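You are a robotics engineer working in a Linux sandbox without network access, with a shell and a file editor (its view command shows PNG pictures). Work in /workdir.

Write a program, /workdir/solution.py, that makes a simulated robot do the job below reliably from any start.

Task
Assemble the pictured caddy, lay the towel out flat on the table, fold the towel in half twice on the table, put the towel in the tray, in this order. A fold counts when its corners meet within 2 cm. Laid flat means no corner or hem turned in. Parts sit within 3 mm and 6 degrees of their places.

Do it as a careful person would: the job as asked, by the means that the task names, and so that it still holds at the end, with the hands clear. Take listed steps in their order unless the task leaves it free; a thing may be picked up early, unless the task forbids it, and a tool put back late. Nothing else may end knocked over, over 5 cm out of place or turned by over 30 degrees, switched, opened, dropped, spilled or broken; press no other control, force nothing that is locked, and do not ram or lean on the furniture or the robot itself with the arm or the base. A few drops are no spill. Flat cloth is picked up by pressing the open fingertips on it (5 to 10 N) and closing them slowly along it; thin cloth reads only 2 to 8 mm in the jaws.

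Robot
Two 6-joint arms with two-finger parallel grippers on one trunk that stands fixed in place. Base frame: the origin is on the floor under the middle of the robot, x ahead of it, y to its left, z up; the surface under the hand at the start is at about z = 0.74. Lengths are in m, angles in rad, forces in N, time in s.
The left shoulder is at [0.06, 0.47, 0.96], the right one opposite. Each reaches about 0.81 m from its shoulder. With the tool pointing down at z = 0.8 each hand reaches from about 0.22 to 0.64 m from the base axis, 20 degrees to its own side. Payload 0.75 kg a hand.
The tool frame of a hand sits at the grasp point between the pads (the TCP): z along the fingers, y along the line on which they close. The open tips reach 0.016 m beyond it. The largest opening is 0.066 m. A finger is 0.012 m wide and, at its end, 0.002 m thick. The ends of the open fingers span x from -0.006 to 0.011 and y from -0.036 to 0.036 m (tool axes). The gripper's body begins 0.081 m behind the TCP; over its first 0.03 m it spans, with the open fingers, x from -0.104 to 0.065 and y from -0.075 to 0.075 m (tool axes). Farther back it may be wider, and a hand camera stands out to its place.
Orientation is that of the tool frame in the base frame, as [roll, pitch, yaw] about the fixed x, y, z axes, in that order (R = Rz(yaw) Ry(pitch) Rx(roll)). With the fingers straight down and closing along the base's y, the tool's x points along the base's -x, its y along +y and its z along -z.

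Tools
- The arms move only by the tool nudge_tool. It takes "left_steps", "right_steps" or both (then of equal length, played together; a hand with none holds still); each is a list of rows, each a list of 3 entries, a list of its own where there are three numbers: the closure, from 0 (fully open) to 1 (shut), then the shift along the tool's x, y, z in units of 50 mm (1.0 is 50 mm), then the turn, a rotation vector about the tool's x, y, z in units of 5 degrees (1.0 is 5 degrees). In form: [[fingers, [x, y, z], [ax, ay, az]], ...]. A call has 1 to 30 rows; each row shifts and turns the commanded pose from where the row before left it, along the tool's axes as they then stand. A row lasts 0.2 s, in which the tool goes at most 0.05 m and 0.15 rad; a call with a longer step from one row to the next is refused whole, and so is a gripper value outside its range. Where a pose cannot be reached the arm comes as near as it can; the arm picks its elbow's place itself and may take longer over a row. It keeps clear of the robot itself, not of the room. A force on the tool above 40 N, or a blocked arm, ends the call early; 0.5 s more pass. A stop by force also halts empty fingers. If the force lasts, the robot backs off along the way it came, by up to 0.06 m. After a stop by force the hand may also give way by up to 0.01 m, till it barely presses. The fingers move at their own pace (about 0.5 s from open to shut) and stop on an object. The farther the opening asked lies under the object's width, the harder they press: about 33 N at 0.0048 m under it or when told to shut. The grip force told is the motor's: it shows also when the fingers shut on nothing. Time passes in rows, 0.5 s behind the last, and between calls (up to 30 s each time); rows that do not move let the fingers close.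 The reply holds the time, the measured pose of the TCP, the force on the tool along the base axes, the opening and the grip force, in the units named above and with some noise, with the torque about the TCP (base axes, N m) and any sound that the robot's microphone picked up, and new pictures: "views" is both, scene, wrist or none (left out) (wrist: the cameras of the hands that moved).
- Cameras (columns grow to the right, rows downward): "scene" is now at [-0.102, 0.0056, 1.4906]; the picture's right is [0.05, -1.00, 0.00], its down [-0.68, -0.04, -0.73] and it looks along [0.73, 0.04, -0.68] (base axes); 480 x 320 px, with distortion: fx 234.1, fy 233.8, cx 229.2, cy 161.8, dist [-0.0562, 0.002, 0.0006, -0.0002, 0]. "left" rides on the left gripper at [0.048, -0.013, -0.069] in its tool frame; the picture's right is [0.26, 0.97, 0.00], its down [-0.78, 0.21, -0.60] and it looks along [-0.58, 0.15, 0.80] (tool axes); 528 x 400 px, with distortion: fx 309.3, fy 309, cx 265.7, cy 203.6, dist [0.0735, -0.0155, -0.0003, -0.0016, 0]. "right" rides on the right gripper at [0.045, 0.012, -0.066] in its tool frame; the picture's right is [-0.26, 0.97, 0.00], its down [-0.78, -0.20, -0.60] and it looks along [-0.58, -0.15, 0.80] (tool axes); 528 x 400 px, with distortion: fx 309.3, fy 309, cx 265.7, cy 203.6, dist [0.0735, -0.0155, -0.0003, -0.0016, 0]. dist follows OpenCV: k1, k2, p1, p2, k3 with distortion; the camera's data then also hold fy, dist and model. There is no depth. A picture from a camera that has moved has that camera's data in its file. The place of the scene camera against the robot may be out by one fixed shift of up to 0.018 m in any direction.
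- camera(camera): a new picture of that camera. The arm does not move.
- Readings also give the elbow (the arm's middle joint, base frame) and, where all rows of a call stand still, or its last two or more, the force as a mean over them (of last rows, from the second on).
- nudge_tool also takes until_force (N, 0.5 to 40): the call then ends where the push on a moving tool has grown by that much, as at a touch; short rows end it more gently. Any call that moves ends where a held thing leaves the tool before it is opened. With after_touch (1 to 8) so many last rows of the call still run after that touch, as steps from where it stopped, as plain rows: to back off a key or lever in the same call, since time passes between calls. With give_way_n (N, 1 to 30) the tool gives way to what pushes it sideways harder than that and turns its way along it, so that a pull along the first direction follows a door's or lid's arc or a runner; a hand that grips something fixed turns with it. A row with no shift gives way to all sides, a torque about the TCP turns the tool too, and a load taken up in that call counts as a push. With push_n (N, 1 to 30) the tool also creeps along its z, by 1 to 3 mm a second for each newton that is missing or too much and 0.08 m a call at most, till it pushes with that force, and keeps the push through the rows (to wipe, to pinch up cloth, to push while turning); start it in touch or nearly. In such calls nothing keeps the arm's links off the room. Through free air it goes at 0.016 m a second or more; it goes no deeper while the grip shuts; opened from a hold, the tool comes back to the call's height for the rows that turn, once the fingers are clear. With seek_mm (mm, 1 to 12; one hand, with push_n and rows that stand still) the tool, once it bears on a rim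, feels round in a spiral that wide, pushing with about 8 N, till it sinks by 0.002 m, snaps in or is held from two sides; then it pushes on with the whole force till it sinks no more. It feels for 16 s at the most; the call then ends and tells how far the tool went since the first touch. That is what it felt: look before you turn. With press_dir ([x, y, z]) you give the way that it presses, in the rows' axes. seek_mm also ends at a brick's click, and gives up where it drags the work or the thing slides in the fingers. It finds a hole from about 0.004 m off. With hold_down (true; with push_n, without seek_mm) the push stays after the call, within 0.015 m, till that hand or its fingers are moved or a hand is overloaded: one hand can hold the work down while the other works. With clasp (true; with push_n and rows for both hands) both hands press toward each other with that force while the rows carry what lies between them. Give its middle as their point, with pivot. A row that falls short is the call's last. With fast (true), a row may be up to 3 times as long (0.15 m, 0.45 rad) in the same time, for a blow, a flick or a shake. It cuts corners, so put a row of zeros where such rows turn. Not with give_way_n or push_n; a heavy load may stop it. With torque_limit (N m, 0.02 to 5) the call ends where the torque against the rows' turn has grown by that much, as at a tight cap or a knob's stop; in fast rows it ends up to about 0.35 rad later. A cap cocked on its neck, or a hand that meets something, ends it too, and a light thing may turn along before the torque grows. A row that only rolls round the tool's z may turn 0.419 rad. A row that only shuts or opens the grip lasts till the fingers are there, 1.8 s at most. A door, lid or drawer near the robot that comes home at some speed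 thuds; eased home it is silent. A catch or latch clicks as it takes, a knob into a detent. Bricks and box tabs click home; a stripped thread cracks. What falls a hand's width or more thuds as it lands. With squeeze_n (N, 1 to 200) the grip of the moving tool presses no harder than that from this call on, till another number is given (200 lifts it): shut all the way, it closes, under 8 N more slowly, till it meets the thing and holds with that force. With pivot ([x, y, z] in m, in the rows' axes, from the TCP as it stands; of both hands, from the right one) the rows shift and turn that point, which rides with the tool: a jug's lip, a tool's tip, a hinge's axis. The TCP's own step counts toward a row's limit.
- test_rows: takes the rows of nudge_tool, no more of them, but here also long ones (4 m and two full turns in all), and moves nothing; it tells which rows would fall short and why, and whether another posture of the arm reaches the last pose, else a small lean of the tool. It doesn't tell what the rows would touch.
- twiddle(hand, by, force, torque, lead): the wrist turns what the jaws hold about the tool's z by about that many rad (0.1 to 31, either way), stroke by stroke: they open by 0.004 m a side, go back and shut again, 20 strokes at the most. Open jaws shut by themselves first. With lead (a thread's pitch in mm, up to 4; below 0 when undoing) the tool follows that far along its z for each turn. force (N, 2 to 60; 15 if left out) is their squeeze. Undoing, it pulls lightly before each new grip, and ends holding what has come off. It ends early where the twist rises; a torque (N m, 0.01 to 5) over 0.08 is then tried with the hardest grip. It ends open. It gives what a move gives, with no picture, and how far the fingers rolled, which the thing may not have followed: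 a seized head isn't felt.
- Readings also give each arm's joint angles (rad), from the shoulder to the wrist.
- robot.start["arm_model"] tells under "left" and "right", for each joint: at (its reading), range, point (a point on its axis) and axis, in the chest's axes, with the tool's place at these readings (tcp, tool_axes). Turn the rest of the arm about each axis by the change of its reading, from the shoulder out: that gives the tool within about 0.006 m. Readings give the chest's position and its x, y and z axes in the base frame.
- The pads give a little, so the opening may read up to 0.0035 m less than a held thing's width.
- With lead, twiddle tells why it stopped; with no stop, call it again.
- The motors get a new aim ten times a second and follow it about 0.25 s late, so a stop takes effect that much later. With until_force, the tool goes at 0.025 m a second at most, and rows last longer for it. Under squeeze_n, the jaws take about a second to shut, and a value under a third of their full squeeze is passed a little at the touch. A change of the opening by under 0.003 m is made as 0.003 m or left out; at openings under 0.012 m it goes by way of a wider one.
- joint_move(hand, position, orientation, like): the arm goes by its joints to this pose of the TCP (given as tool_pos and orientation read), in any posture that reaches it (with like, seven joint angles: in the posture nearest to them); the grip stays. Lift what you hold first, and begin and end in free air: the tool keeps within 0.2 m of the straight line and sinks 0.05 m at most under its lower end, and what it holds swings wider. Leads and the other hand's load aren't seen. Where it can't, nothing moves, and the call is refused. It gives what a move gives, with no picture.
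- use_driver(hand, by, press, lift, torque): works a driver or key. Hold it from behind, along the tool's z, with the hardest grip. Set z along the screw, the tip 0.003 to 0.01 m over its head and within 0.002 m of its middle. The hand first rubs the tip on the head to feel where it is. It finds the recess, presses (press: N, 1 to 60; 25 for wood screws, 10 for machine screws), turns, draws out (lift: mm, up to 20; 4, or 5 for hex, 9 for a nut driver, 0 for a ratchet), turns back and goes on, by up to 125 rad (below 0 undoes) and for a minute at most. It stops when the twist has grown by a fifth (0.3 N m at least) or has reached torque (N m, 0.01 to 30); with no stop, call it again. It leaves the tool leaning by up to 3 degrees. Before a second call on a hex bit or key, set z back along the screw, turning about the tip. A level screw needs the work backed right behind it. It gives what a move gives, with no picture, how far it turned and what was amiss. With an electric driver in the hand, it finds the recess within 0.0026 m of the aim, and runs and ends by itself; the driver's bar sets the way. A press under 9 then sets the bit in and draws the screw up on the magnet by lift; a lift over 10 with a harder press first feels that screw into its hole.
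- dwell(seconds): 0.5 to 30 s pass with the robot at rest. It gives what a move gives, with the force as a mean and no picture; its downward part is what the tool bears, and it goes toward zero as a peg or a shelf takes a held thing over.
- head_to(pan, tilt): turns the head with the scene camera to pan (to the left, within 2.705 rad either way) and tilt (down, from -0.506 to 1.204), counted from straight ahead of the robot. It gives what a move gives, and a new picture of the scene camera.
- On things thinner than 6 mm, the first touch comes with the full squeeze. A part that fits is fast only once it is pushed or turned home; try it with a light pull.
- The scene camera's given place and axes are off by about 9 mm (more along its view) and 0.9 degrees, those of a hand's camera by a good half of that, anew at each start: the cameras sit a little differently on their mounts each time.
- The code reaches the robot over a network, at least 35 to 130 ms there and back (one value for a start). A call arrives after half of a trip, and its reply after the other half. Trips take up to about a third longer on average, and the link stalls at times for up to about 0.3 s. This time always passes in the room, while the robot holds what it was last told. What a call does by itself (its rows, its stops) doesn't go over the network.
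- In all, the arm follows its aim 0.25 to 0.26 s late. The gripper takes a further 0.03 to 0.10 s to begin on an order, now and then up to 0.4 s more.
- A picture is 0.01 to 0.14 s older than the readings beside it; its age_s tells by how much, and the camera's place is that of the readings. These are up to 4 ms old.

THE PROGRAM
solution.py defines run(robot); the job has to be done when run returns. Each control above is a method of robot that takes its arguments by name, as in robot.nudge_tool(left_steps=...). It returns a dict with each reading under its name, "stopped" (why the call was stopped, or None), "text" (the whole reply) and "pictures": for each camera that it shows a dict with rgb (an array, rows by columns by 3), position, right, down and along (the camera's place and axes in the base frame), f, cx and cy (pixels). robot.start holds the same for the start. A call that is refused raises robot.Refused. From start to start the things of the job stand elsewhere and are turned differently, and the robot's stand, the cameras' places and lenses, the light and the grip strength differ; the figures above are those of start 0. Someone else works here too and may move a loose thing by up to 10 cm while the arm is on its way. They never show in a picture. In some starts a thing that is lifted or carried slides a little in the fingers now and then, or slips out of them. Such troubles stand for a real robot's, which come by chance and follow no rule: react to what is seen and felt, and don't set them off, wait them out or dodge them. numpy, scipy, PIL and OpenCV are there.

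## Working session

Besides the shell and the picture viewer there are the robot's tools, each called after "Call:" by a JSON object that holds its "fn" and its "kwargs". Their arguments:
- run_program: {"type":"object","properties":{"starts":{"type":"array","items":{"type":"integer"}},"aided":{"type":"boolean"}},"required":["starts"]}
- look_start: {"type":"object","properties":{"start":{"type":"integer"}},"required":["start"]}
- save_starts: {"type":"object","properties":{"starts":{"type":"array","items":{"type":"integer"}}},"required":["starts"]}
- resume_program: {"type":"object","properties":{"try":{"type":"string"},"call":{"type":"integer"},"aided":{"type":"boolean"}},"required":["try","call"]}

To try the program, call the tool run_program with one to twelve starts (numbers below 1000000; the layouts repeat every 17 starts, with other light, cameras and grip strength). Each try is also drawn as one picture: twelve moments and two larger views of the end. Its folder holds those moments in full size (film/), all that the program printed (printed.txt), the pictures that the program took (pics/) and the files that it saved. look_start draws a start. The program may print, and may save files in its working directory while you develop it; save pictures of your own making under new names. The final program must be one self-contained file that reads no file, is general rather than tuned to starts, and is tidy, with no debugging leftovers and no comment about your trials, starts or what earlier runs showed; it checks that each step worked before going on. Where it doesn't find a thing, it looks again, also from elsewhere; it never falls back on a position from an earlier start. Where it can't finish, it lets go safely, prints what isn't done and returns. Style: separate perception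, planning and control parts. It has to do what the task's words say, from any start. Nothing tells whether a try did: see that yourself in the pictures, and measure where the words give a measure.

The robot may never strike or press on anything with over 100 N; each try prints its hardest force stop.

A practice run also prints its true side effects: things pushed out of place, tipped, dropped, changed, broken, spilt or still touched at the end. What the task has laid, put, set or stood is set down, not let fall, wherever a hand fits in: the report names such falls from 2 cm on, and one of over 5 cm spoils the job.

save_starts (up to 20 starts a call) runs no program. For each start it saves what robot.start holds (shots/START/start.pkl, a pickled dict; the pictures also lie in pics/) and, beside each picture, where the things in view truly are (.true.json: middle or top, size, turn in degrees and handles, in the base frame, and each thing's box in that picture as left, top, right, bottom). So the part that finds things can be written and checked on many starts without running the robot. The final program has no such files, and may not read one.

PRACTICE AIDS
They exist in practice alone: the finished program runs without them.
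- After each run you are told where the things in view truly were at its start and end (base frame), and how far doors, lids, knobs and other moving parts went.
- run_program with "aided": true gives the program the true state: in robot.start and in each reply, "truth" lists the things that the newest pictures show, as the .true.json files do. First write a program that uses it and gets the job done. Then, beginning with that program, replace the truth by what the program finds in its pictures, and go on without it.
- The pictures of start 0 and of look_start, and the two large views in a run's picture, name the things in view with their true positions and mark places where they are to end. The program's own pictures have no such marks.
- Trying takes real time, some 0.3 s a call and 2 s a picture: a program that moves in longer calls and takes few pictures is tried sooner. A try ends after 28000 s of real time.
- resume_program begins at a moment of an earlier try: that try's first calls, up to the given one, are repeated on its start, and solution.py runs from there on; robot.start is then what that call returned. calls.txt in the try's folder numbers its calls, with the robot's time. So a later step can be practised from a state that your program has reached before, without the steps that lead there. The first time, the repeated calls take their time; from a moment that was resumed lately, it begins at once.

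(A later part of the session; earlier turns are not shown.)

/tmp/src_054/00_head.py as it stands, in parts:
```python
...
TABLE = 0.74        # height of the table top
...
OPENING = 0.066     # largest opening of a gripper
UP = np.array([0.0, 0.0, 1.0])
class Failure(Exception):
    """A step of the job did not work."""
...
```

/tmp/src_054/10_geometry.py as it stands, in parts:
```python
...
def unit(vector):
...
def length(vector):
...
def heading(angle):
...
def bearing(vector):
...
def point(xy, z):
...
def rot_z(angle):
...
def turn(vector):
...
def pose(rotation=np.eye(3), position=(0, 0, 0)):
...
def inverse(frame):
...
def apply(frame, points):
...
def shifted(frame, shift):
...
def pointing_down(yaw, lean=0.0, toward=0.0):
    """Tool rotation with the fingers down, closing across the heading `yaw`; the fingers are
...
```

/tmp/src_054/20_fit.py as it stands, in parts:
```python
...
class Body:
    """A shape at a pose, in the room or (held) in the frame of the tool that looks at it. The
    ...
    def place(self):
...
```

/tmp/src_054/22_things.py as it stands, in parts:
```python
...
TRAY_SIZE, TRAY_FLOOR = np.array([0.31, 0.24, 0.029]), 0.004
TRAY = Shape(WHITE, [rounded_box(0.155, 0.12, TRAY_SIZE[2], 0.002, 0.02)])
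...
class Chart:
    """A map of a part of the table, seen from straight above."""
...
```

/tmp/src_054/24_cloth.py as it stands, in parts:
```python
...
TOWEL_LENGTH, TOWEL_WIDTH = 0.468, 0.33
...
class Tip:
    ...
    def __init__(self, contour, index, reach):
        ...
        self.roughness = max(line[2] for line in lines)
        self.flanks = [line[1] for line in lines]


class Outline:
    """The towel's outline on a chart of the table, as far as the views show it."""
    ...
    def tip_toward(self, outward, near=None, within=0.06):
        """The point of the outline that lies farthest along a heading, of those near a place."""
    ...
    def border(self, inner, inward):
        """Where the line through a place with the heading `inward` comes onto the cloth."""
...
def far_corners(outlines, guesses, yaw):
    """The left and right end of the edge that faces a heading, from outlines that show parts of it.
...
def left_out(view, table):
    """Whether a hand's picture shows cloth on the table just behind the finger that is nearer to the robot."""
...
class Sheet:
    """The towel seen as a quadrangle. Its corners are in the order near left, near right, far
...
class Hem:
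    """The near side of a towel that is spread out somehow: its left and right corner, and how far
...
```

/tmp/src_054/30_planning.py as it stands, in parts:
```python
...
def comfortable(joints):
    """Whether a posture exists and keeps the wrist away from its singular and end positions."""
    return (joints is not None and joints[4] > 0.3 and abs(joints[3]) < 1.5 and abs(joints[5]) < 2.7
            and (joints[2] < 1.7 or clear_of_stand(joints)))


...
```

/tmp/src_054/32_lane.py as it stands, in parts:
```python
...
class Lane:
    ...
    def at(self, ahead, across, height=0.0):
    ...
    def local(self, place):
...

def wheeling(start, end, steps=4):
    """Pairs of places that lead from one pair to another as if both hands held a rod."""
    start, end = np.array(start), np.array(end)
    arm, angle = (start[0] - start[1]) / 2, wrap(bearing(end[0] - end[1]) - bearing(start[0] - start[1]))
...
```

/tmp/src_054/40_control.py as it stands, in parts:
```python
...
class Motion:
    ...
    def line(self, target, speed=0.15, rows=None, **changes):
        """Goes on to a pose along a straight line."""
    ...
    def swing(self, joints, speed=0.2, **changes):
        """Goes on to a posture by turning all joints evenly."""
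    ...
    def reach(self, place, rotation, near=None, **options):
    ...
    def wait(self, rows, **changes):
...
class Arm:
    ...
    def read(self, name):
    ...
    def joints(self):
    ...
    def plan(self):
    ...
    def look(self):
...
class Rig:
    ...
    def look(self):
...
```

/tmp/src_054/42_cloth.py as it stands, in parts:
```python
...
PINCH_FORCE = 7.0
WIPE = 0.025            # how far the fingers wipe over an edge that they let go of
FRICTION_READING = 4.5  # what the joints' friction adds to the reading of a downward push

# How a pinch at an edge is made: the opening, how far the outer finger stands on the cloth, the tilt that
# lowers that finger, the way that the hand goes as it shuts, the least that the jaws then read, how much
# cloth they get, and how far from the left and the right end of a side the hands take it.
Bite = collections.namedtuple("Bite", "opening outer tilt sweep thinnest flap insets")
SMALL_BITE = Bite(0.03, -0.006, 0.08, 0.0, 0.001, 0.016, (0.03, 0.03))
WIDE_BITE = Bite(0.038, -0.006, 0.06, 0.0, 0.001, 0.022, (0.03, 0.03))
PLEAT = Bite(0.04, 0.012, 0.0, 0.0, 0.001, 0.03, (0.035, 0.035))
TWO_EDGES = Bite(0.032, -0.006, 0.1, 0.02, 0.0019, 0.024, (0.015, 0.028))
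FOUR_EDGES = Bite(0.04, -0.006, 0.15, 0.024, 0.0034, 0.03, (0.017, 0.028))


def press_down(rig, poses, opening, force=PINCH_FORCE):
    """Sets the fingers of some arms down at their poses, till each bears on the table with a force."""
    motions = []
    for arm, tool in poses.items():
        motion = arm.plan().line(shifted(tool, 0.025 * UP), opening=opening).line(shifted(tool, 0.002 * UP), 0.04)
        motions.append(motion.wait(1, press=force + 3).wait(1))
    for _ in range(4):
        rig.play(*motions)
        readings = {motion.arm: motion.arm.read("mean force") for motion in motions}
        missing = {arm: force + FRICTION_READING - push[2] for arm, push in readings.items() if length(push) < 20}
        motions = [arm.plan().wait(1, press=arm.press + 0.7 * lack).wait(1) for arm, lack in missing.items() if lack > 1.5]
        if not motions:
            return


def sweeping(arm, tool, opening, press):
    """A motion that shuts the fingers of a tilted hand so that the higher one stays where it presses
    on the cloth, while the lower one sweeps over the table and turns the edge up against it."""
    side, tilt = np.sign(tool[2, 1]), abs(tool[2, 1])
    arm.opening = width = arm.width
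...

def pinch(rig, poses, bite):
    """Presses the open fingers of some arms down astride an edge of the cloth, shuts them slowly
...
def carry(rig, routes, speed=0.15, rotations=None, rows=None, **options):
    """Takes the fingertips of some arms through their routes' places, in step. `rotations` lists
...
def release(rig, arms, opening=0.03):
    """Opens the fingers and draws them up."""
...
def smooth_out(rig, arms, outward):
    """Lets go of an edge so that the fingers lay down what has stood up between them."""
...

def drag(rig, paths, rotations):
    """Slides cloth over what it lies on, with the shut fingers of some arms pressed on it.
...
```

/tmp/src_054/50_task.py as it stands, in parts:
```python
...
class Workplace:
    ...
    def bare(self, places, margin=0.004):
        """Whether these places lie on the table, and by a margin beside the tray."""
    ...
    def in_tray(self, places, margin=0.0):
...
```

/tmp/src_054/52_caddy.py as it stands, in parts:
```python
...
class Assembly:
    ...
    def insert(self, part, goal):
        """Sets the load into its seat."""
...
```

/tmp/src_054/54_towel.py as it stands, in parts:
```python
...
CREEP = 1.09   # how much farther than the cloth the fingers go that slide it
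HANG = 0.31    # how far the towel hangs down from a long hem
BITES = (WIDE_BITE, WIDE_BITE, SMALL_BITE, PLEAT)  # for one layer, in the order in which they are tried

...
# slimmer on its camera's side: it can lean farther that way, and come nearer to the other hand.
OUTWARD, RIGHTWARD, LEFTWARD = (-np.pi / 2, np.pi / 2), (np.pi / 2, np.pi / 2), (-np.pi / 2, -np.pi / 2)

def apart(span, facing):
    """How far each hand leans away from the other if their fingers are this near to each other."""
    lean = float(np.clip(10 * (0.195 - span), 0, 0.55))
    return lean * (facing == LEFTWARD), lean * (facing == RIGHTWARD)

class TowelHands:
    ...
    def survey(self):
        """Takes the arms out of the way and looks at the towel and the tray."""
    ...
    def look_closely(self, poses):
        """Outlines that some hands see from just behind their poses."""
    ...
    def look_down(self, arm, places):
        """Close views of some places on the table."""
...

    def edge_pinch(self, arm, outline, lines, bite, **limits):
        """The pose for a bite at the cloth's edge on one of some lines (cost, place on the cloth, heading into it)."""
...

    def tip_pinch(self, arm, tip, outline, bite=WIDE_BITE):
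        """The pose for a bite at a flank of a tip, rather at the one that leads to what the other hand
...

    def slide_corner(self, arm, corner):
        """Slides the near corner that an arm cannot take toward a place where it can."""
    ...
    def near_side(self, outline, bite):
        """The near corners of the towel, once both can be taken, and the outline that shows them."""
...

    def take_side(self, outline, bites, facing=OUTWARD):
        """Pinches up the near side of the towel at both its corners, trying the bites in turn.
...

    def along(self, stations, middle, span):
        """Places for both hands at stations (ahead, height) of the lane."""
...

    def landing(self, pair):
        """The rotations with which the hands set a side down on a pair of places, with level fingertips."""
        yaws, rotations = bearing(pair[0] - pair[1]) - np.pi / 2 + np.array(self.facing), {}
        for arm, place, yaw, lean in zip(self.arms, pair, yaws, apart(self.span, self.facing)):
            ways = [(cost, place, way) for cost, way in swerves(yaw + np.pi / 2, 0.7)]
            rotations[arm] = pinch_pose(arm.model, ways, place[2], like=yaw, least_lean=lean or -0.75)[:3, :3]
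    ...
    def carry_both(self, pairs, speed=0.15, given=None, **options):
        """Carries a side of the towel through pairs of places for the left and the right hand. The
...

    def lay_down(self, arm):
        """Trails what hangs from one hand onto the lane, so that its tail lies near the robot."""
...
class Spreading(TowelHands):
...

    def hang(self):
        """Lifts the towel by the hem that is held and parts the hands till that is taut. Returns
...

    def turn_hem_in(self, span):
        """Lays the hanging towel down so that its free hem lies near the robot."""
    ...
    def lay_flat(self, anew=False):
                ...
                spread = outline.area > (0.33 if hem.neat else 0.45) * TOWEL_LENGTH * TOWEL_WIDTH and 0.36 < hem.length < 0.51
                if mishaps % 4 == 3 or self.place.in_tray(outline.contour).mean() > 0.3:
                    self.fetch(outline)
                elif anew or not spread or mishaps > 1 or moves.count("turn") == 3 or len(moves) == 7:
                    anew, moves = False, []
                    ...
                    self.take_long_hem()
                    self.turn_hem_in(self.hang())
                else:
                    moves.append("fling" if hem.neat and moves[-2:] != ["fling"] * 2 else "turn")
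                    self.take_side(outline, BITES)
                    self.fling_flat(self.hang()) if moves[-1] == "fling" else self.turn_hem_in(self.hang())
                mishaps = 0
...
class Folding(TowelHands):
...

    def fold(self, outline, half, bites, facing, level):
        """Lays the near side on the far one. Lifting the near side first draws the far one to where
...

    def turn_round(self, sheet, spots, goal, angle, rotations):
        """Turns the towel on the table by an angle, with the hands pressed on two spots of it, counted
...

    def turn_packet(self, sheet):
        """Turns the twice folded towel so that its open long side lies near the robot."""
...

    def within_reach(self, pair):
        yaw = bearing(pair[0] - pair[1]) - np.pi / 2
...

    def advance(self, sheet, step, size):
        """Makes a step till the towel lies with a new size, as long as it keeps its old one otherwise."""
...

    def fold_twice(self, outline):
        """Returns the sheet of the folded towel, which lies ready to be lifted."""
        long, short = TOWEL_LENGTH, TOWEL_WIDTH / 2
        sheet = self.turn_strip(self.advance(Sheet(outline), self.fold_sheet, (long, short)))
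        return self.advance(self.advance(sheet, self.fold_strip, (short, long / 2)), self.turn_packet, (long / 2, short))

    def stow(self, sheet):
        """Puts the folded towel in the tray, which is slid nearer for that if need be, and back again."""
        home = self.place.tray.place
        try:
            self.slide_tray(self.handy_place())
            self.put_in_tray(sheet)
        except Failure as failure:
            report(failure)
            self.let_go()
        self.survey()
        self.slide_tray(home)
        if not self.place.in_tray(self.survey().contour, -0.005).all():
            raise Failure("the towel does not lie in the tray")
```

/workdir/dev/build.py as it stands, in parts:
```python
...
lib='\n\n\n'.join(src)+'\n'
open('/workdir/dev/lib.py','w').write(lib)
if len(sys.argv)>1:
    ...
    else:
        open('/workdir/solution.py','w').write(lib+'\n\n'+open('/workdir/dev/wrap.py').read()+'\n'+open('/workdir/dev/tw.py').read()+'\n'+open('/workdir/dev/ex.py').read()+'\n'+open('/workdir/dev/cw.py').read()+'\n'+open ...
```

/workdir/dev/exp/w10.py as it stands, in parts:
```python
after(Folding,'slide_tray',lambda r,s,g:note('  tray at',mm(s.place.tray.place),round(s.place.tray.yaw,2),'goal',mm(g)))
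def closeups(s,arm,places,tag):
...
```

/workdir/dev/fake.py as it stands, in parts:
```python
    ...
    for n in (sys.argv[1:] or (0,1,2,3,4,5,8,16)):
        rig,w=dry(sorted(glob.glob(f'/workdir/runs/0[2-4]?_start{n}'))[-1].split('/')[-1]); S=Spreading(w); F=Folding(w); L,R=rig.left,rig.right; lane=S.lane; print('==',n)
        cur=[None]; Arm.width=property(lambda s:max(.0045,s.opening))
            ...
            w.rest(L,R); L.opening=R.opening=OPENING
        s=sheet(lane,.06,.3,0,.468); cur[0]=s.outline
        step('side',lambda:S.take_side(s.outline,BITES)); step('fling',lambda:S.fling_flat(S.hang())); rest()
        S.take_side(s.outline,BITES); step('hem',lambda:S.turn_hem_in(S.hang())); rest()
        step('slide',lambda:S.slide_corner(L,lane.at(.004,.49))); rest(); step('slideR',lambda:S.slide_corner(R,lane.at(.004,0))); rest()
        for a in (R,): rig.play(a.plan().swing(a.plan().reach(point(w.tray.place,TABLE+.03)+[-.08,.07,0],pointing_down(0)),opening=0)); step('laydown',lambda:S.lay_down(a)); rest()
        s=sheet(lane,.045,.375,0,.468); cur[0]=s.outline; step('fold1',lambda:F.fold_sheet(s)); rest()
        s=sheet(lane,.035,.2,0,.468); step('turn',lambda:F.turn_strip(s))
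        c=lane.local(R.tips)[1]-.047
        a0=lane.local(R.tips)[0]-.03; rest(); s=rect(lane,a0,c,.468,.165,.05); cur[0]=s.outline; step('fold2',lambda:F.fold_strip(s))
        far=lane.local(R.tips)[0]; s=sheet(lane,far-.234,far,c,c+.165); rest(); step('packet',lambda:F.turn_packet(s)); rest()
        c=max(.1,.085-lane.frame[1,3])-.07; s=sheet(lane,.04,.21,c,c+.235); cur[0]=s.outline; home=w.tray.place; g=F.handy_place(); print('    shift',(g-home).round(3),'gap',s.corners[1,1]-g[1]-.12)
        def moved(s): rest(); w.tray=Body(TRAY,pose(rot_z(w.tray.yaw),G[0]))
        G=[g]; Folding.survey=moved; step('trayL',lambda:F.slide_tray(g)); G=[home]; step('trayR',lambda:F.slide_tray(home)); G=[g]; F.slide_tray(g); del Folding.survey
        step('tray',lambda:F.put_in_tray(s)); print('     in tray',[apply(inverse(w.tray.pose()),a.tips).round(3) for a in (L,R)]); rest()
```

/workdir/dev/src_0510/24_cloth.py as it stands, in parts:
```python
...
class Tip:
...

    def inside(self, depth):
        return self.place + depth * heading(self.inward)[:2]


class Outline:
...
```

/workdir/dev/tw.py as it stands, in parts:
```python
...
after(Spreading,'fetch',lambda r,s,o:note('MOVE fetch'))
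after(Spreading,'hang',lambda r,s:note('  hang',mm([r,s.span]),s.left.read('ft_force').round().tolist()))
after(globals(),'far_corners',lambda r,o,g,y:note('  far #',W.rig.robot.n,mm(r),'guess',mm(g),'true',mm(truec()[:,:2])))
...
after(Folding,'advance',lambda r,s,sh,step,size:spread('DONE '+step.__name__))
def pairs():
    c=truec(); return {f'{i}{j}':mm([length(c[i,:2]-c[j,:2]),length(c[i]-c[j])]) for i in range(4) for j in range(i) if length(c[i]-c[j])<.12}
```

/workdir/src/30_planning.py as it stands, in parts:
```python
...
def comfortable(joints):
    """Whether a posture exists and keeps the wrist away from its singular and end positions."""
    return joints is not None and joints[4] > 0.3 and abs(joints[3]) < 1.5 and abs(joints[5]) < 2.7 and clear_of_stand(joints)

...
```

```bash
cd /workdir; cp /tmp/src_054/30_planning.py src/; cat > /tmp/e.py <<'E'
import sys; sys.path.insert(0,'/workdir/dev')
from sub import *
P='src/30_planning.py'; C='src/42_cloth.py'; T='src/54_towel.py'; K='src/24_cloth.py'
sub(P,'''    return (joints is not None and joints[4] > 0.3 and abs(joints[3]) < 1.5 and abs(joints[5]) < 2.7
            and (joints[2] < 1.7 or clear_of_stand(joints)))''','''    return joints is not None and joints[4] > 0.3 and abs(joints[3]) < 1.5 and abs(joints[5]) < 2.7 and clear_of_stand(joints)''')
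sub(K,'''        self.flanks = [line[1] for line in lines]
''','''
    def inside(self, depth):
        return self.place + depth * heading(self.inward)[:2]
''')
cut(C,'# How a pinch at an edge','def sweeping','''# How a pinch at an edge is made: the opening, how far the outer finger stands on the cloth, the tilt that
# lowers that finger, the way that the hand goes as it shuts, the least that the jaws then read, and how
# far from the left and the right end of a side the hands take it.
Bite = collections.namedtuple("Bite", "opening outer tilt sweep thinnest insets")
SMALL_BITE = Bite(0.03, -0.006, 0.08, 0.0, 0.001, (0.03, 0.03))
WIDE_BITE = Bite(0.038, -0.006, 0.06, 0.0, 0.001, (0.03, 0.03))
PLEAT = Bite(0.04, 0.018, 0.0, 0.0, 0.001, (0.035, 0.035))
TWO_EDGES = Bite(0.032, -0.006, 0.1, 0.02, 0.0019, (0.028, 0.015))
THICK_PLEAT = Bite(0.056, 0.018, 0.0, 0.0, 0.004, (0.028, 0.025))


def bear(rig, motions, force):
    """Ends the motions of some arms with each bearing on what it stands on with a force."""
    motions = [motion.wait(1, press=force + 3).wait(1) for motion in motions]
    for _ in range(4):
        rig.play(*motions)
        readings = {motion.arm: motion.arm.read("mean force") for motion in motions}
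        missing = {arm: force + FRICTION_READING - push[2] for arm, push in readings.items() if length(push) < 20}
        motions = [arm.plan().wait(1, press=arm.press + 0.7 * lack).wait(1) for arm, lack in missing.items() if lack > 1.5]
        if not motions:
            return


def press_down(rig, poses, opening, force=PINCH_FORCE):
    """Sets the fingers of some arms down at their poses."""
    bear(rig, [arm.plan().line(shifted(tool, 0.025 * UP), opening=opening).line(shifted(tool, 0.002 * UP), 0.04)
               for arm, tool in poses.items()], force)


''')
sub(C,'''def drag(rig''','''def unpinch(rig, arms, outward, opening):
    """Undoes the pleats that some hands hold: they bear on them, and each outer finger draws its foot away."""
    with contextlib.suppress(Stopped):
        bear(rig, [arm.plan() for arm in arms], 3.0)
        motions = []
        for arm in arms:
            arm.opening, way = arm.width, arm.tool[:3, 1] * np.sign(arm.tool[:3, 1] @ outward)
            motions.append(arm.plan().shift(way * (opening - arm.width) / 2, rows=7, opening=opening).wait(1).wait(1, press=0))
        rig.play(*motions)
    release(rig, arms, opening)
    rig.grip(arms, OPENING, 1)


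def drag(rig''')
cut(T,'    def tip_pinch','    def slide_corner','''    def tip_pinch(self, arm, tip, outline, bite=SMALL_BITE):
        return self.edge_pinch(arm, outline, tip.inside(0.024), tip.inward, 1.5, bite)

    def take_tip(self, arm, tip, outline):
        """Pinches up a tip of the towel."""
        for bite in TIP_BITES:
            outline, = self.look_closely({arm: self.tip_pinch(arm, tip, outline)})
            tip = outline.tip_toward(tip.inward + np.pi, tip.place, 0.05)
            pinch(self.rig, {arm: self.tip_pinch(arm, tip, outline, bite)}, bite)
            if arm.holds:
                return
        raise Failure("a tip of the towel could not be pinched up")

    def side_pinch(self, arm, outline, corners, bite, far=False):
        """The pose for a bite at this arm's end of the near or far side, between its left and its right corner."""
        index, yaw = self.arms.index(arm), bearing(corners[0] - corners[1]) - np.pi / 2
        inner = corners[index] + 0.017 * heading(yaw + np.pi * far)[:2] + bite.insets[index] * unit(corners[1 - index] - corners[index])
        lean = apart(length(corners[0] - corners[1]) - sum(bite.insets) + 0.008, self.facing)[index]
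        return self.edge_pinch(arm, outline, inner, yaw + np.pi * far, 0.6, bite, like=yaw + self.facing[index], least_lean=lean or -0.75)

''')
cut(T,'    def edge_pinch','    def tip_pinch','''    def edge_pinch(self, arm, outline, inner, inward, swerve, bite, **limits):
        """The pose for a bite at the cloth's edge, on a line through a place on the cloth that heads into it."""
        options = []
        for cost, way in swerves(inward, swerve):
            fingers = outline.border(inner, way) + np.outer([bite.outer, bite.outer + bite.opening], heading(way)[:2])
            if self.place.bare(fingers, 0.018).all():
                options.append((cost, fingers.mean(0), way))
        return pinch_pose(arm.model, options, TABLE + 0.0007, bite.tilt, bite.sweep, **limits)

''')
cut(T,'    def take_side','    def along','''    def take_near_side(self, outline, bites, facing=OUTWARD):
        self.facing = facing
        return self.take_side(*self.near_side(outline, bites[0]), bites)

    def take_side(self, corners, outline, bites, far=False):
        """Pinches up a side of the towel at both its corners, trying the bites in turn. Returns how
        far the corners lay apart, and how far their middle lay to the left of the hands'."""
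        outlines, yaw = dict.fromkeys(self.arms, outline), bearing(corners[0] - corners[1]) - np.pi / 2
        corners, outward = corners.copy(), yaw if far else yaw + np.pi
        for bite in bites:
            arms = [arm for arm in self.arms if not arm.holds]
            outlines.update(zip(arms, self.look_closely({arm: self.side_pinch(arm, outlines[arm], corners, bite, far) for arm in arms})))
            for index in map(self.arms.index, arms):
                corners[index] = outlines[self.arms[index]].corner(corners[index], outward, yaw + np.pi * (0.5 - index))
            pinch(self.rig, {arm: self.side_pinch(arm, outlines[arm], corners, bite, far) for arm in arms}, bite)
            missed = [arm for arm in arms if arm.width < bite.thinnest or bite.sweep and left_out(arm.look(), self.place)]
            if not missed:
                side = corners[0] - corners[1]
                return length(side), (corners.mean(0) - (self.left.tips + self.right.tips)[:2] / 2) @ unit(side)
            smooth_out(self.rig, missed, heading(outward)) if any(arm.holds for arm in missed) else release(self.rig, missed)
        raise Failure("a side of the towel could not be pinched up")

''')
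sub(T,'BITES = (WIDE_BITE, WIDE_BITE, SMALL_BITE, PLEAT)  # for one layer, in the order in which they are tried','''TIP_BITES = (SMALL_BITE, WIDE_BITE, WIDE_BITE, PLEAT)  # in the order in which they are tried
HEM_BITES = (WIDE_BITE, WIDE_BITE, SMALL_BITE, PLEAT)''')
cut(T,'    def hang(self)','    def turn_hem_in','')
sub(T,'''    def lay_down(self''','''    def hang(self, taut):
        """Lifts the towel by the hem that is held. Unless that was taut when it was taken, the hands
        part till it is. Returns the span at which to carry it."""
        span = self.span - 0.003 if taut else min(self.span, 0.38)
        above = self.along([(0.12, HANG + 0.04)], TOWEL_LENGTH / 2, span)[0]
        lifted = [point(arm.tips + 0.3 * (place - arm.tips), TABLE + 0.16) for arm, place in zip(self.arms, above)]
        self.carry_both([lifted, above], 0.2)
        widest = self.lane.at(0.12, TOWEL_LENGTH / 2 - span / 2 + TOWEL_LENGTH - 0.03, HANG + 0.04)
        for _ in range(0 if taut else 3):
            with contextlib.suppress(Stopped):
                carry(self.rig, {self.left: [widest]}, 0.025, {self.left: [self.left.tool[:3, :3]]}, until_force=12)
            if self.left.read("ft_force")[1] < -5 or length(self.left.tips - widest) < 0.01:
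                break
        return max(span, self.span - 0.006)

    def lay_down(self''')
sub(T,'self.turn_hem_in(self.hang())\n                else','self.turn_hem_in(self.hang(False))\n                else')
sub(T,'''                    self.take_side(outline, BITES)
                    self.fling_flat(self.hang()) if moves[-1] == "fling" else self.turn_hem_in(self.hang())''','''                    self.take_near_side(outline, HEM_BITES)
                    (self.fling_flat if moves[-1] == "fling" else self.turn_hem_in)(self.hang(hem.neat))''')
sub(T,'''                if mishaps % 4 == 3 or''','''                stuck = moves.count("turn") >= (2 if hem.length < 0.43 else 3) and not hem.neat or len(moves) == 7
                if mishaps % 4 == 3 or''')
sub(T,'mishaps > 1 or moves.count("turn") == 3 or len(moves) == 7:','mishaps > 1 or stuck:')
cut(T,'    def fold(self','    def turn_round','''    def holds_on(self, corners, shift, span, depth):
        """Places for both hands, so far ahead of a side, that bring the corners which they hold onto its corners."""
        across = unit(corners[0] - corners[1])
        return corners.mean(0) + np.outer([span / 2 - shift, -span / 2 - shift], across) + depth * np.array([across[1], -across[0]])

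    def fold_sheet(self, sheet):
        """Lifts the towel by its near hem, trails half of it onto the table and lays the other half
        back on that. This way the hem comes to lie just as it was taken."""
        _, shift = self.take_near_side(sheet.outline, [PLEAT] * 3)
        middle, span, depth = TOWEL_LENGTH / 2, self.hang(True), PLEAT.outer + PLEAT.opening
        hang = TOWEL_WIDTH - depth
        self.carry_both(self.along([(0.01, hang + 0.04)], middle, span), 0.2)
        self.carry_both(self.along([(0.02, hang + 0.005), (0.1, hang - 0.055), (0.235, hang - 0.16)], middle, span))
        outline = self.outline()
        corners = np.array([outline.corner(corner, self.lane.yaw + np.pi, self.lane.yaw + side * np.pi / 2)
                            for corner, side in zip(Hem(outline, self.lane.yaw).corners, (1, -1))])
        pairs = [[point(place, TABLE + height) for place in self.holds_on(corners, shift, span, depth + ahead)]
                 for ahead, height in ((0.065, 0.09), (0.01, 0.045), (-0.008, 0.022), (0.0, 0.006))]
        self.carry_both(pairs, 0.1, dict.fromkeys((-2, -1), self.landing(pairs[-1])))
        unpinch(self.rig, self.arms, -heading(self.lane.yaw), PLEAT.opening)

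    def fold_strip(self, sheet):
        """Lays the near end on the far one. Lifting the near end first draws the far one to where
        the right hand reaches it."""
        width, shift = self.take_near_side(sheet.outline, [TWO_EDGES] * 3, RIGHTWARD)
        half, middle, span = TOWEL_LENGTH / 2, self.lane.local((self.left.tips + self.right.tips) / 2)[1], self.span - 0.002
        far = min(0.035 + half, self.farthest(middle - span / 2 + 0.01, 0.007))
        hands, lift = far - half - 0.02, 1.4 * half - FLAP
        self.carry_both(self.along([(hands, 0.4 * lift)], middle, span))
        for _ in range(4):
            self.carry_both(self.along([(hands, lift), (hands, half - 0.04), (far - 0.12, 0.075)], middle, span))
            views = self.carry_both(self.along([(far - 0.085, 0.04)], middle, span), 0.12, look=True)
            guesses = np.array(self.along([(far, 0)], middle + shift, width)[0])[:, :2]
            if pairs := self.fold_end(views, guesses, shift, span):
                return self.set_down(pairs, 0.1, unit(np.cross(pairs[-1][0] - pairs[-1][1], UP)))
            lift, middle = lift + 0.02, max(middle - 0.015, width / 2 - 0.015)
        raise Failure("the towel's far end did not come within reach")

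    def fold_end(self, views, guesses, shift, span):
        """The last pairs of places of a fold, from what the hands see ahead of them; None if they are not within reach."""
        outlines = []
        for view, arm in zip(views, self.arms):
            with contextlib.suppress(Failure):
                outlines.append(Outline([view], Chart(arm.tips + [0.025, -0.16, 0], arm.tips + [0.17, 0.16, 0], 0.001), self.place))
        with contextlib.suppress(Failure):
            corners = far_corners(outlines, guesses, self.lane.yaw)
            *pairs, wiped = [[point(place, TABLE + height) for place in self.holds_on(corners, shift, span, ahead - FLAP)]
                             for ahead, height in ((-0.025, 0.03), (0.0, 0.01), (0.6 * WIPE, 0.01))]
            if self.landing(pairs[-1]) and self.landing(wiped):
                return pairs
        return None

''')
sub(T,'HANG = 0.31 ','FLAP = 0.024   # how much of two edges stands up between the fingers\nHANG = 0.31 ')
cut(T,'    def turn_packet','    def within_reach','''    def move_tray(self, goal):
        """Slides the tray to a place. The right hand grips its left wall in line with its middle."""
        for _ in range(2):
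            tray, shift = self.place.tray, goal - self.place.tray.place
            if length(shift) < 0.02:
                return
            along = np.clip(0.12 * np.tan(tray.yaw + np.pi / 2 - bearing(shift)), -0.09, 0.09)
            wall, rotation = apply(tray.pose(), [along, TRAY_SIZE[1] / 2 - 0.0015, 0.016]), pointing_down(tray.yaw)
            self.rig.play(self.right.plan().swing(self.right.plan().reach(wall + 0.05 * UP, rotation), 0.25, opening=0.026).carry(wall, 4, rotation))
            self.rig.grip([self.right], 0.0, 2)
            with contextlib.suppress(Failure):
                carry(self.rig, {self.right: [self.right.tips + shift]}, 0.06, {self.right: [rotation]})
            release(self.rig, [self.right], 0.018)
            self.survey()

    def over_tray(self, stations, span):
        """Places for both hands at stations (ahead, height) of the tray."""
        return [apply(self.place.tray.pose(), [[ahead, 0.008 + side * span / 2, height] for side in (1, -1)]) for ahead, height in stations]

    def handy_place(self):
        """The nearest place for the tray at which the left hand can lay the towel in it."""
        self.facing, tray = LEFTWARD, self.place.tray.place
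        pair, spare = self.over_tray([(0.075, 0.012)], 0.112)[0], max(self.lane.local(tray)[0] - TRAY_SIZE[0] / 2 - 0.015, 0)
        shifts = [np.array([-min(0.6 * step, spare), step, 0]) for step in np.arange(0, 0.22, 0.01)]
        return tray + next((shift for shift in shifts if self.within_reach(pair + shift)), shifts[-1])

    def put_in_tray(self, sheet):
        """Lifts the folded towel by its open far end and trails it into the tray."""
        self.facing = LEFTWARD
        self.take_side(sheet.corners[[3, 2]], sheet.outline, [THICK_PLEAT] * 3, far=True)
        span, hang = self.span - 0.002, TOWEL_LENGTH / 2 - THICK_PLEAT.outer - THICK_PLEAT.opening
        ahead, middle = self.lane.local((self.left.tips + self.right.tips) / 2)
        self.carry_both(self.along([(ahead - 0.015, 0.07), (ahead - 0.09, hang + 0.06)], middle, span), 0.1)
        self.carry_both(self.over_tray([(-0.12, hang + 0.06)], span), 0.1)
        self.carry_both(self.over_tray([(-0.11, hang + 0.015), (-0.04, hang - 0.045), (0.06, 0.04), (0.05, 0.014)], span), 0.1)
        unpinch(self.rig, self.arms, self.place.tray.pose()[:3, 0], THICK_PLEAT.opening)

''')
cut(T,'    def fold_twice',None,'''    def fold_twice(self, outline):
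        """Returns the sheet of the folded towel."""
        long, short = TOWEL_LENGTH, TOWEL_WIDTH / 2
        sheet = self.turn_strip(self.advance(Sheet(outline), self.fold_sheet, (long, short)))
        return self.advance(sheet, self.fold_strip, (short, long / 2))

    def stow(self, sheet):
        """Puts the folded towel in the tray, which is slid nearer for that if need be, and back again."""
        home = self.place.tray.place
        try:
            self.move_tray(self.handy_place())
            self.put_in_tray(sheet)
        except Failure as failure:
            report(failure)
            self.let_go()
        self.survey()
        self.move_tray(home)
        if not self.place.in_tray(self.survey().contour, -0.005).all():
            raise Failure("the towel does not lie in the tray")
''')
cut('src/32_lane.py','\n\ndef wheeling',None,'')
W='dev/tw.py'
sub(W,"after(Folding,'slide_tray'","after(Folding,'move_tray'"); sub(W,"after(Spreading,'hang',lambda r,s:","after(TowelHands,'hang',lambda r,s,t:")
open('/workdir/'+W,'a').write('''_up=unpinch
def unpinch(rig,arms,out,op):
    corners(W,'  before unpinch'); [a.look() for a in arms]; note('   tips',[mm(a.tips-[0,0,TABLE]) for a in arms],[a.width for a in arms]); _up(rig,arms,out,op); corners(W,'  after unpinch')
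after(Folding,'holds_on',lambda r,s,c,sh,sp,d:getattr(s,'seen',None) is not c and (setattr(s,'seen',c),note('  aim at',mm(c),'true',mm(truec()[:,:2]),'shift',mm(sh))))
''')
E
python3 /tmp/e.py; cat > dev/exp/y1.py <<'E'
def closeups(s,arm,places,tag):
    try:
        for p in places: s.look_down(arm,[p]); note('  closeup #',W.rig.robot.n,tag)
    except Failure as e: note('no closeup',e)
    W.rest(arm)
def inward(sh,idx,by=.03): return [sh.corners[i]+by*1.4*unit(sh.corners.mean(0)-sh.corners[i]) for i in idx]
@guarded
def run(robot):
    rig,w=setup(robot); note('began',time.strftime('%H:%M:%S')); F=Folding(w); LIMIT[1]=540
    sheet=Sheet(F.survey()); F.fold_sheet(sheet); sheet=Sheet(F.survey()); spread('DONE fold_sheet'); closeups(F,F.left,inward(sheet,(0,1)),'fold_sheet')
    if max(v[1] for v in pairs().values())>30 or len(pairs())<2: return
    sheet=F.turn_strip(sheet); F.fold_strip(sheet); sheet=Sheet(F.survey()); spread('DONE fold_strip'); closeups(F,F.left,inward(sheet,(3,)),'fold_strip')
    F.move_tray(F.handy_place()); F.put_in_tray(sheet); F.survey(); spread('TRAY'); note('  local',mm(apply(inverse(W.tray.pose()),truec())))
    closeups(F,F.right,[W.tray.place,truec().mean(0)],'tray')
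E
python3 dev/build.py y1
python3 - <<'E'
import re
s=open('/workdir/dev/fake.py').read()
i=s.index("        s=sheet(lane,.06,.3,0,.468)")
s=s[:i]+'''        s=sheet(lane,.06,.3,0,.468); cur[0]=s.outline
        step('side',lambda:S.take_near_side(s.outline,HEM_BITES)); step('fling',lambda:S.fling_flat(S.hang(True))); rest()
        S.take_near_side(s.outline,HEM_BITES); step('hem',lambda:S.turn_hem_in(S.hang(False))); rest()
        step('slide',lambda:S.slide_corner(L,lane.at(.004,.49))); rest(); step('slideR',lambda:S.slide_corner(R,lane.at(.004,0))); rest()
        for a in (R,): rig.play(a.plan().swing(a.plan().reach(point(w.tray.place,TABLE+.03)+[-.08,.07,0],pointing_down(0)),opening=0)); step('laydown',lambda:S.lay_down(a)); rest()
        s=sheet(lane,.045,.375,0,.468); cur[0]=s.outline; step('fold1',lambda:F.fold_sheet(s)); rest()
        s=sheet(lane,.045,.21,0,.468); step('turn',lambda:F.turn_strip(s))
        c=lane.local(R.tips)[1]-.047
        a0=lane.local(R.tips)[0]-.03; rest(); s=rect(lane,a0,c,.468,.165,.05); cur[0]=s.outline; step('fold2',lambda:F.fold_strip(s))
        far=lane.local(R.tips)[0]; s=sheet(lane,far-.234,far,c,c+.165); rest(); cur[0]=s.outline; home=w.tray.place; g=F.handy_place()
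        print('    tray',home.round(3),round(w.tray.yaw,2),'shift',(g-home).round(3),'gap',round(min(lane.local(s.corners[1])[1]-lane.local(p+g-home)[1] for p in apply(w.tray.pose(),TRAY.solids[0])),3))
        def moved(s): rest(); w.tray=Body(TRAY,pose(rot_z(w.tray.yaw),G[0]))
        G=[g]; Folding.survey=moved; step('trayL',lambda:F.move_tray(g)); G=[home]; step('trayR',lambda:F.move_tray(home)); G=[g]; F.move_tray(g); del Folding.survey
        step('tray',lambda:F.put_in_tray(s)); print('     in tray',[apply(inverse(w.tray.pose()),a.tips).round(3) for a in (L,R)]); rest()
'''
open('/workdir/dev/fake.py','w').write(s)
E
cat dev/r.sh; python3 dev/build.py; time dev/r.sh fake 3 15 16 2>&1 | tail -70
```

```text
#!/bin/bash
cd /workdir; f=$1; shift; python3 dev/$f.py "$@"
== 3
   side ok 10 [([0.074, 0.438], 3), ([0.073, 0.03], 26)]
   jump left 0.68 5 10 [ 0.19  0.03  1.41 -0.06  1.7   1.76] [ 0.14  0.5   0.73 -0.05  1.83  1.71] [0.424 0.538 1.08 ]
      wipe [0.025, 0.025]
   fling ok 13 [([0.045, 0.437], 0), ([0.045, 0.031], 26)]
   hem ok 15 [([0.26, 0.45], 0), ([0.26, 0.018], 47)]
   slide ok 9 [([0.08, 0.418], 0), ([-0.049, -0.672], 18)]
   slideR ok 10 [([0.08, 0.035], 0), ([-0.049, -0.672], 18)]
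   laydown ok 11 [([-0.036, 0.452], 17), ([0.08, 0.09], 38)]
   fold1 ok 28 [([0.085, 0.432], 0), ([0.085, 0.036], 34)]
   turn ok 16 [([0.44, 0.058], 33), ([0.09, 0.047], 26)]
      wipe [0.025, 0.018]
   fold2 ok 34 [([0.236, 0.147], 0), ([0.229, 0.027], 46)]
    tray [ 0.471 -0.082  0.74 ] -0.27 shift [0. 0. 0.] gap 0.03
   trayL ok 0 [([-0.036, 0.452], 17), ([-0.049, -0.672], 18)]
   trayR ok 0 [([-0.036, 0.452], 17), ([-0.049, -0.672], 18)]
   tray FAIL a place on the towel is out of reach
     in tray [array([-0.426,  0.538,  0.407]), array([-0.125, -0.545,  0.413])]
== 15
   side ok 10 [([0.074, 0.438], 3), ([0.073, 0.03], 3)]
      wipe [0.025, 0.025]
   fling ok 13 [([0.045, 0.437], 0), ([0.045, 0.031], 0)]
   hem ok 14 [([0.26, 0.45], 0), ([0.26, 0.018], 2)]
   slide ok 9 [([0.08, 0.435], 0), ([-0.048, -0.451], 17)]
   slideR ok 11 [([0.08, 0.035], 9), ([-0.048, -0.451], 17)]
   laydown ok 11 [([-0.035, 0.654], 15), ([0.08, 0.09], 0)]
   fold1 ok 28 [([0.085, 0.432], 0), ([0.085, 0.036], 0)]
   turn ok 15 [([0.44, 0.218], 41), ([0.09, 0.207], 13)]
      wipe [0.025, 0.025]
   fold2 ok 26 [([0.27, 0.317], 0), ([0.27, 0.197], 47)]
    tray [ 0.501 -0.298  0.74 ] -0.13 shift [-0.084  0.14   0.   ] gap 0.064
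   trayL ok 14 [([-0.035, 0.654], 15), ([-0.048, -0.451], 17)]
   trayR ok 15 [([-0.035, 0.654], 15), ([-0.048, -0.451], 17)]
   tray FAIL the left arm cannot reach [ 0.5  -0.1   0.78]
     in tray [array([0.05 , 0.059, 0.014]), array([ 0.05 , -0.043,  0.014])]
== 16
   side ok 10 [([0.074, 0.438], 3), ([0.073, 0.03], 3)]
      wipe [0.025, 0.025]
   fling ok 13 [([0.045, 0.437], 0), ([0.045, 0.031], 0)]
   hem ok 14 [([0.26, 0.45], 0), ([0.26, 0.018], 21)]
   slide ok 10 [([0.08, 0.435], 0), ([-0.095, -0.492], 17)]
   slideR ok 11 [([0.08, 0.035], 6), ([-0.095, -0.492], 17)]
   laydown ok 11 [([-0.08, 0.609], 17), ([0.08, 0.09], 3)]
   fold1 ok 28 [([0.085, 0.432], 0), ([0.085, 0.036], 0)]
   turn ok 24 [([0.42, 0.207], 49), ([0.075, 0.147], 14)]
      wipe [0.025, 0.01]
   fold2 ok 26 [([0.27, 0.257], 0), ([0.255, 0.137], 49)]
    tray [ 0.497 -0.27   0.74 ] -0.12 shift [-0.032  0.14   0.   ] gap 0.023
   trayL ok 15 [([-0.08, 0.609], 17), ([-0.095, -0.492], 17)]
   trayR ok 15 [([-0.08, 0.609], 17), ([-0.095, -0.492], 17)]
   tray FAIL a place on the towel is out of reach
     in tray [array([-0.328,  0.633,  0.41 ]), array([-0.212, -0.462,  0.406])]Traceback (most recent call last):
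  File "/tmp/e.py", line 249, in <module>
    sub(W,"after(Folding,'slide_tray'","after(Folding,'move_tray'"); sub(W,"after(Spreading,'hang',lambda r,s:","after(TowelHands,'hang',lambda r,s,t:")
    ~~~^^^^^^^^^^^^^^^^^^^^^^^^^^^^^^^^^^^^^^^^^^^^^^^^^^^^^^^^^^^^
  File "/workdir/dev/sub.py", line 2, in sub
    f='/workdir/'+f; s=open(f).read(); assert s.count(a)>=1,(f,a); open(f,'w').write(s.replace(a,b) if n==0 else s.replace(a,b,n))
                                              ^^^^^^^^^^^^^
AssertionError: ('/workdir/dev/tw.py', "after(Folding,'slide_tray'")

real	0m48.469s
user	0m47.960s
sys	0m0.664s
```

```bash
cd /workdir; cat > /tmp/e.py <<'E'
import sys; sys.path.insert(0,'/workdir/dev')
from sub import *
T='src/54_towel.py'; W='dev/tw.py'
sub(W,"after(Spreading,'hang',lambda r,s:","after(TowelHands,'hang',lambda r,s,t:")
open('/workdir/'+W,'a').write('''def pairs():
    c=truec(); return {f'{i}{j}':mm([length(c[i,:2]-c[j,:2]),length(c[i]-c[j])]) for i in range(4) for j in range(i) if length(c[i]-c[j])<.12}
after(Folding,'move_tray',lambda r,s,g:note('  tray at',mm(s.place.tray.place),round(s.place.tray.yaw,2),'goal',mm(g)))
_up=unpinch
def unpinch(rig,arms,out,op):
    corners(W,'  before unpinch'); [a.look() for a in arms]; note('   tips',[mm(a.tips-[0,0,TABLE]) for a in arms],[a.width for a in arms]); _up(rig,arms,out,op); corners(W,'  after unpinch')
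after(Folding,'holds_on',lambda r,s,c,sh,sp,d:getattr(s,'seen',None) is not c and (setattr(s,'seen',c),note('  aim at',mm(c),'true',mm(truec()[:,:2]),'shift',mm(sh))))
''')
sub(T,"OUTWARD, RIGHTWARD, LEFTWARD = (-np.pi / 2, np.pi / 2), (np.pi / 2, np.pi / 2), (-np.pi / 2, -np.pi / 2)","OUTWARD, RIGHTWARD = (-np.pi / 2, np.pi / 2), (np.pi / 2, np.pi / 2)")
sub(T,"return lean * (facing == LEFTWARD), lean * (facing == RIGHTWARD)","return lean * (facing == OUTWARD), lean")
sub(T,"LEFTWARD","OUTWARD",0)
sub(T,'''        self.carry_both(self.over_tray([(-0.11, hang + 0.015), (-0.04, hang - 0.045), (0.06, 0.04), (0.05, 0.014)], span), 0.1)
''','''        pairs = self.over_tray([(-0.11, hang + 0.015), (-0.04, hang - 0.045), (0.055, 0.04), (0.045, 0.014)], span)
        self.carry_both(pairs, 0.1, dict.fromkeys((-2, -1), self.landing(pairs[-1])))
''')
sub(T,'''    def landing(self, pair):
        """The rotations with which the hands set a side down on a pair of places, with level fingertips."""
        yaws, rotations = bearing(pair[0] - pair[1]) - np.pi / 2 + np.array(self.facing), {}
        for arm, place, yaw, lean in zip(self.arms, pair, yaws, apart(self.span, self.facing)):
''','''    def landing(self, pair):
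        """The rotations with which the hands set a side down on a pair of places, with level fingertips."""
        yaws, rotations = bearing(pair[0] - pair[1]) - np.pi / 2 + np.array(self.facing), {}
        for arm, place, yaw, lean in zip(self.arms, pair, yaws, apart(length(pair[0] - pair[1]), self.facing)):
''')
sub(T,"if self.within_reach(pair + shift)), shifts[-1])","if feasible(self.landing, pair + shift)), shifts[-1])")
cut(T,'    def within_reach','    def advance','')
E
python3 /tmp/e.py; python3 dev/build.py; time dev/r.sh fake 3 15 16 2>&1 | grep -E '==|tray|fold2'
```

```text
== 3
   fold2 ok 34 [([0.236, 0.147], 0), ([0.229, 0.027], 46)]
    tray [ 0.471 -0.082  0.74 ] -0.27 shift [0. 0. 0.] gap 0.03
   trayL ok 0 [([-0.036, 0.452], 17), ([-0.049, -0.672], 18)]
   trayR ok 0 [([-0.036, 0.452], 17), ([-0.049, -0.672], 18)]
   tray FAIL the left arm cannot reach [ 0.56 -0.02  0.77]
     in tray [array([0.045, 0.061, 0.014]), array([ 0.045, -0.045,  0.014])]
== 15
   fold2 ok 26 [([0.27, 0.317], 0), ([0.27, 0.197], 47)]
    tray [ 0.501 -0.298  0.74 ] -0.13 shift [-0.084  0.14   0.   ] gap 0.064
   trayL ok 14 [([-0.035, 0.654], 15), ([-0.048, -0.451], 17)]
   trayR ok 15 [([-0.035, 0.654], 15), ([-0.048, -0.451], 17)]
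   tray FAIL the left arm cannot reach [ 0.5  -0.09  0.77]
     in tray [array([0.045, 0.063, 0.014]), array([ 0.045, -0.047,  0.014])]
== 16
   fold2 ok 26 [([0.27, 0.257], 0), ([0.255, 0.137], 49)]
    tray [ 0.497 -0.27   0.74 ] -0.12 shift [-0.032  0.14   0.   ] gap 0.023
   trayL ok 15 [([-0.08, 0.609], 17), ([-0.095, -0.492], 17)]
   trayR ok 15 [([-0.08, 0.609], 17), ([-0.095, -0.492], 17)]
   tray FAIL the left arm cannot reach [ 0.54 -0.06  0.77]
     in tray [array([0.045, 0.061, 0.014]), array([ 0.045, -0.045,  0.014])]
real	0m54.069s
user	0m52.916s
sys	0m0.657s
```

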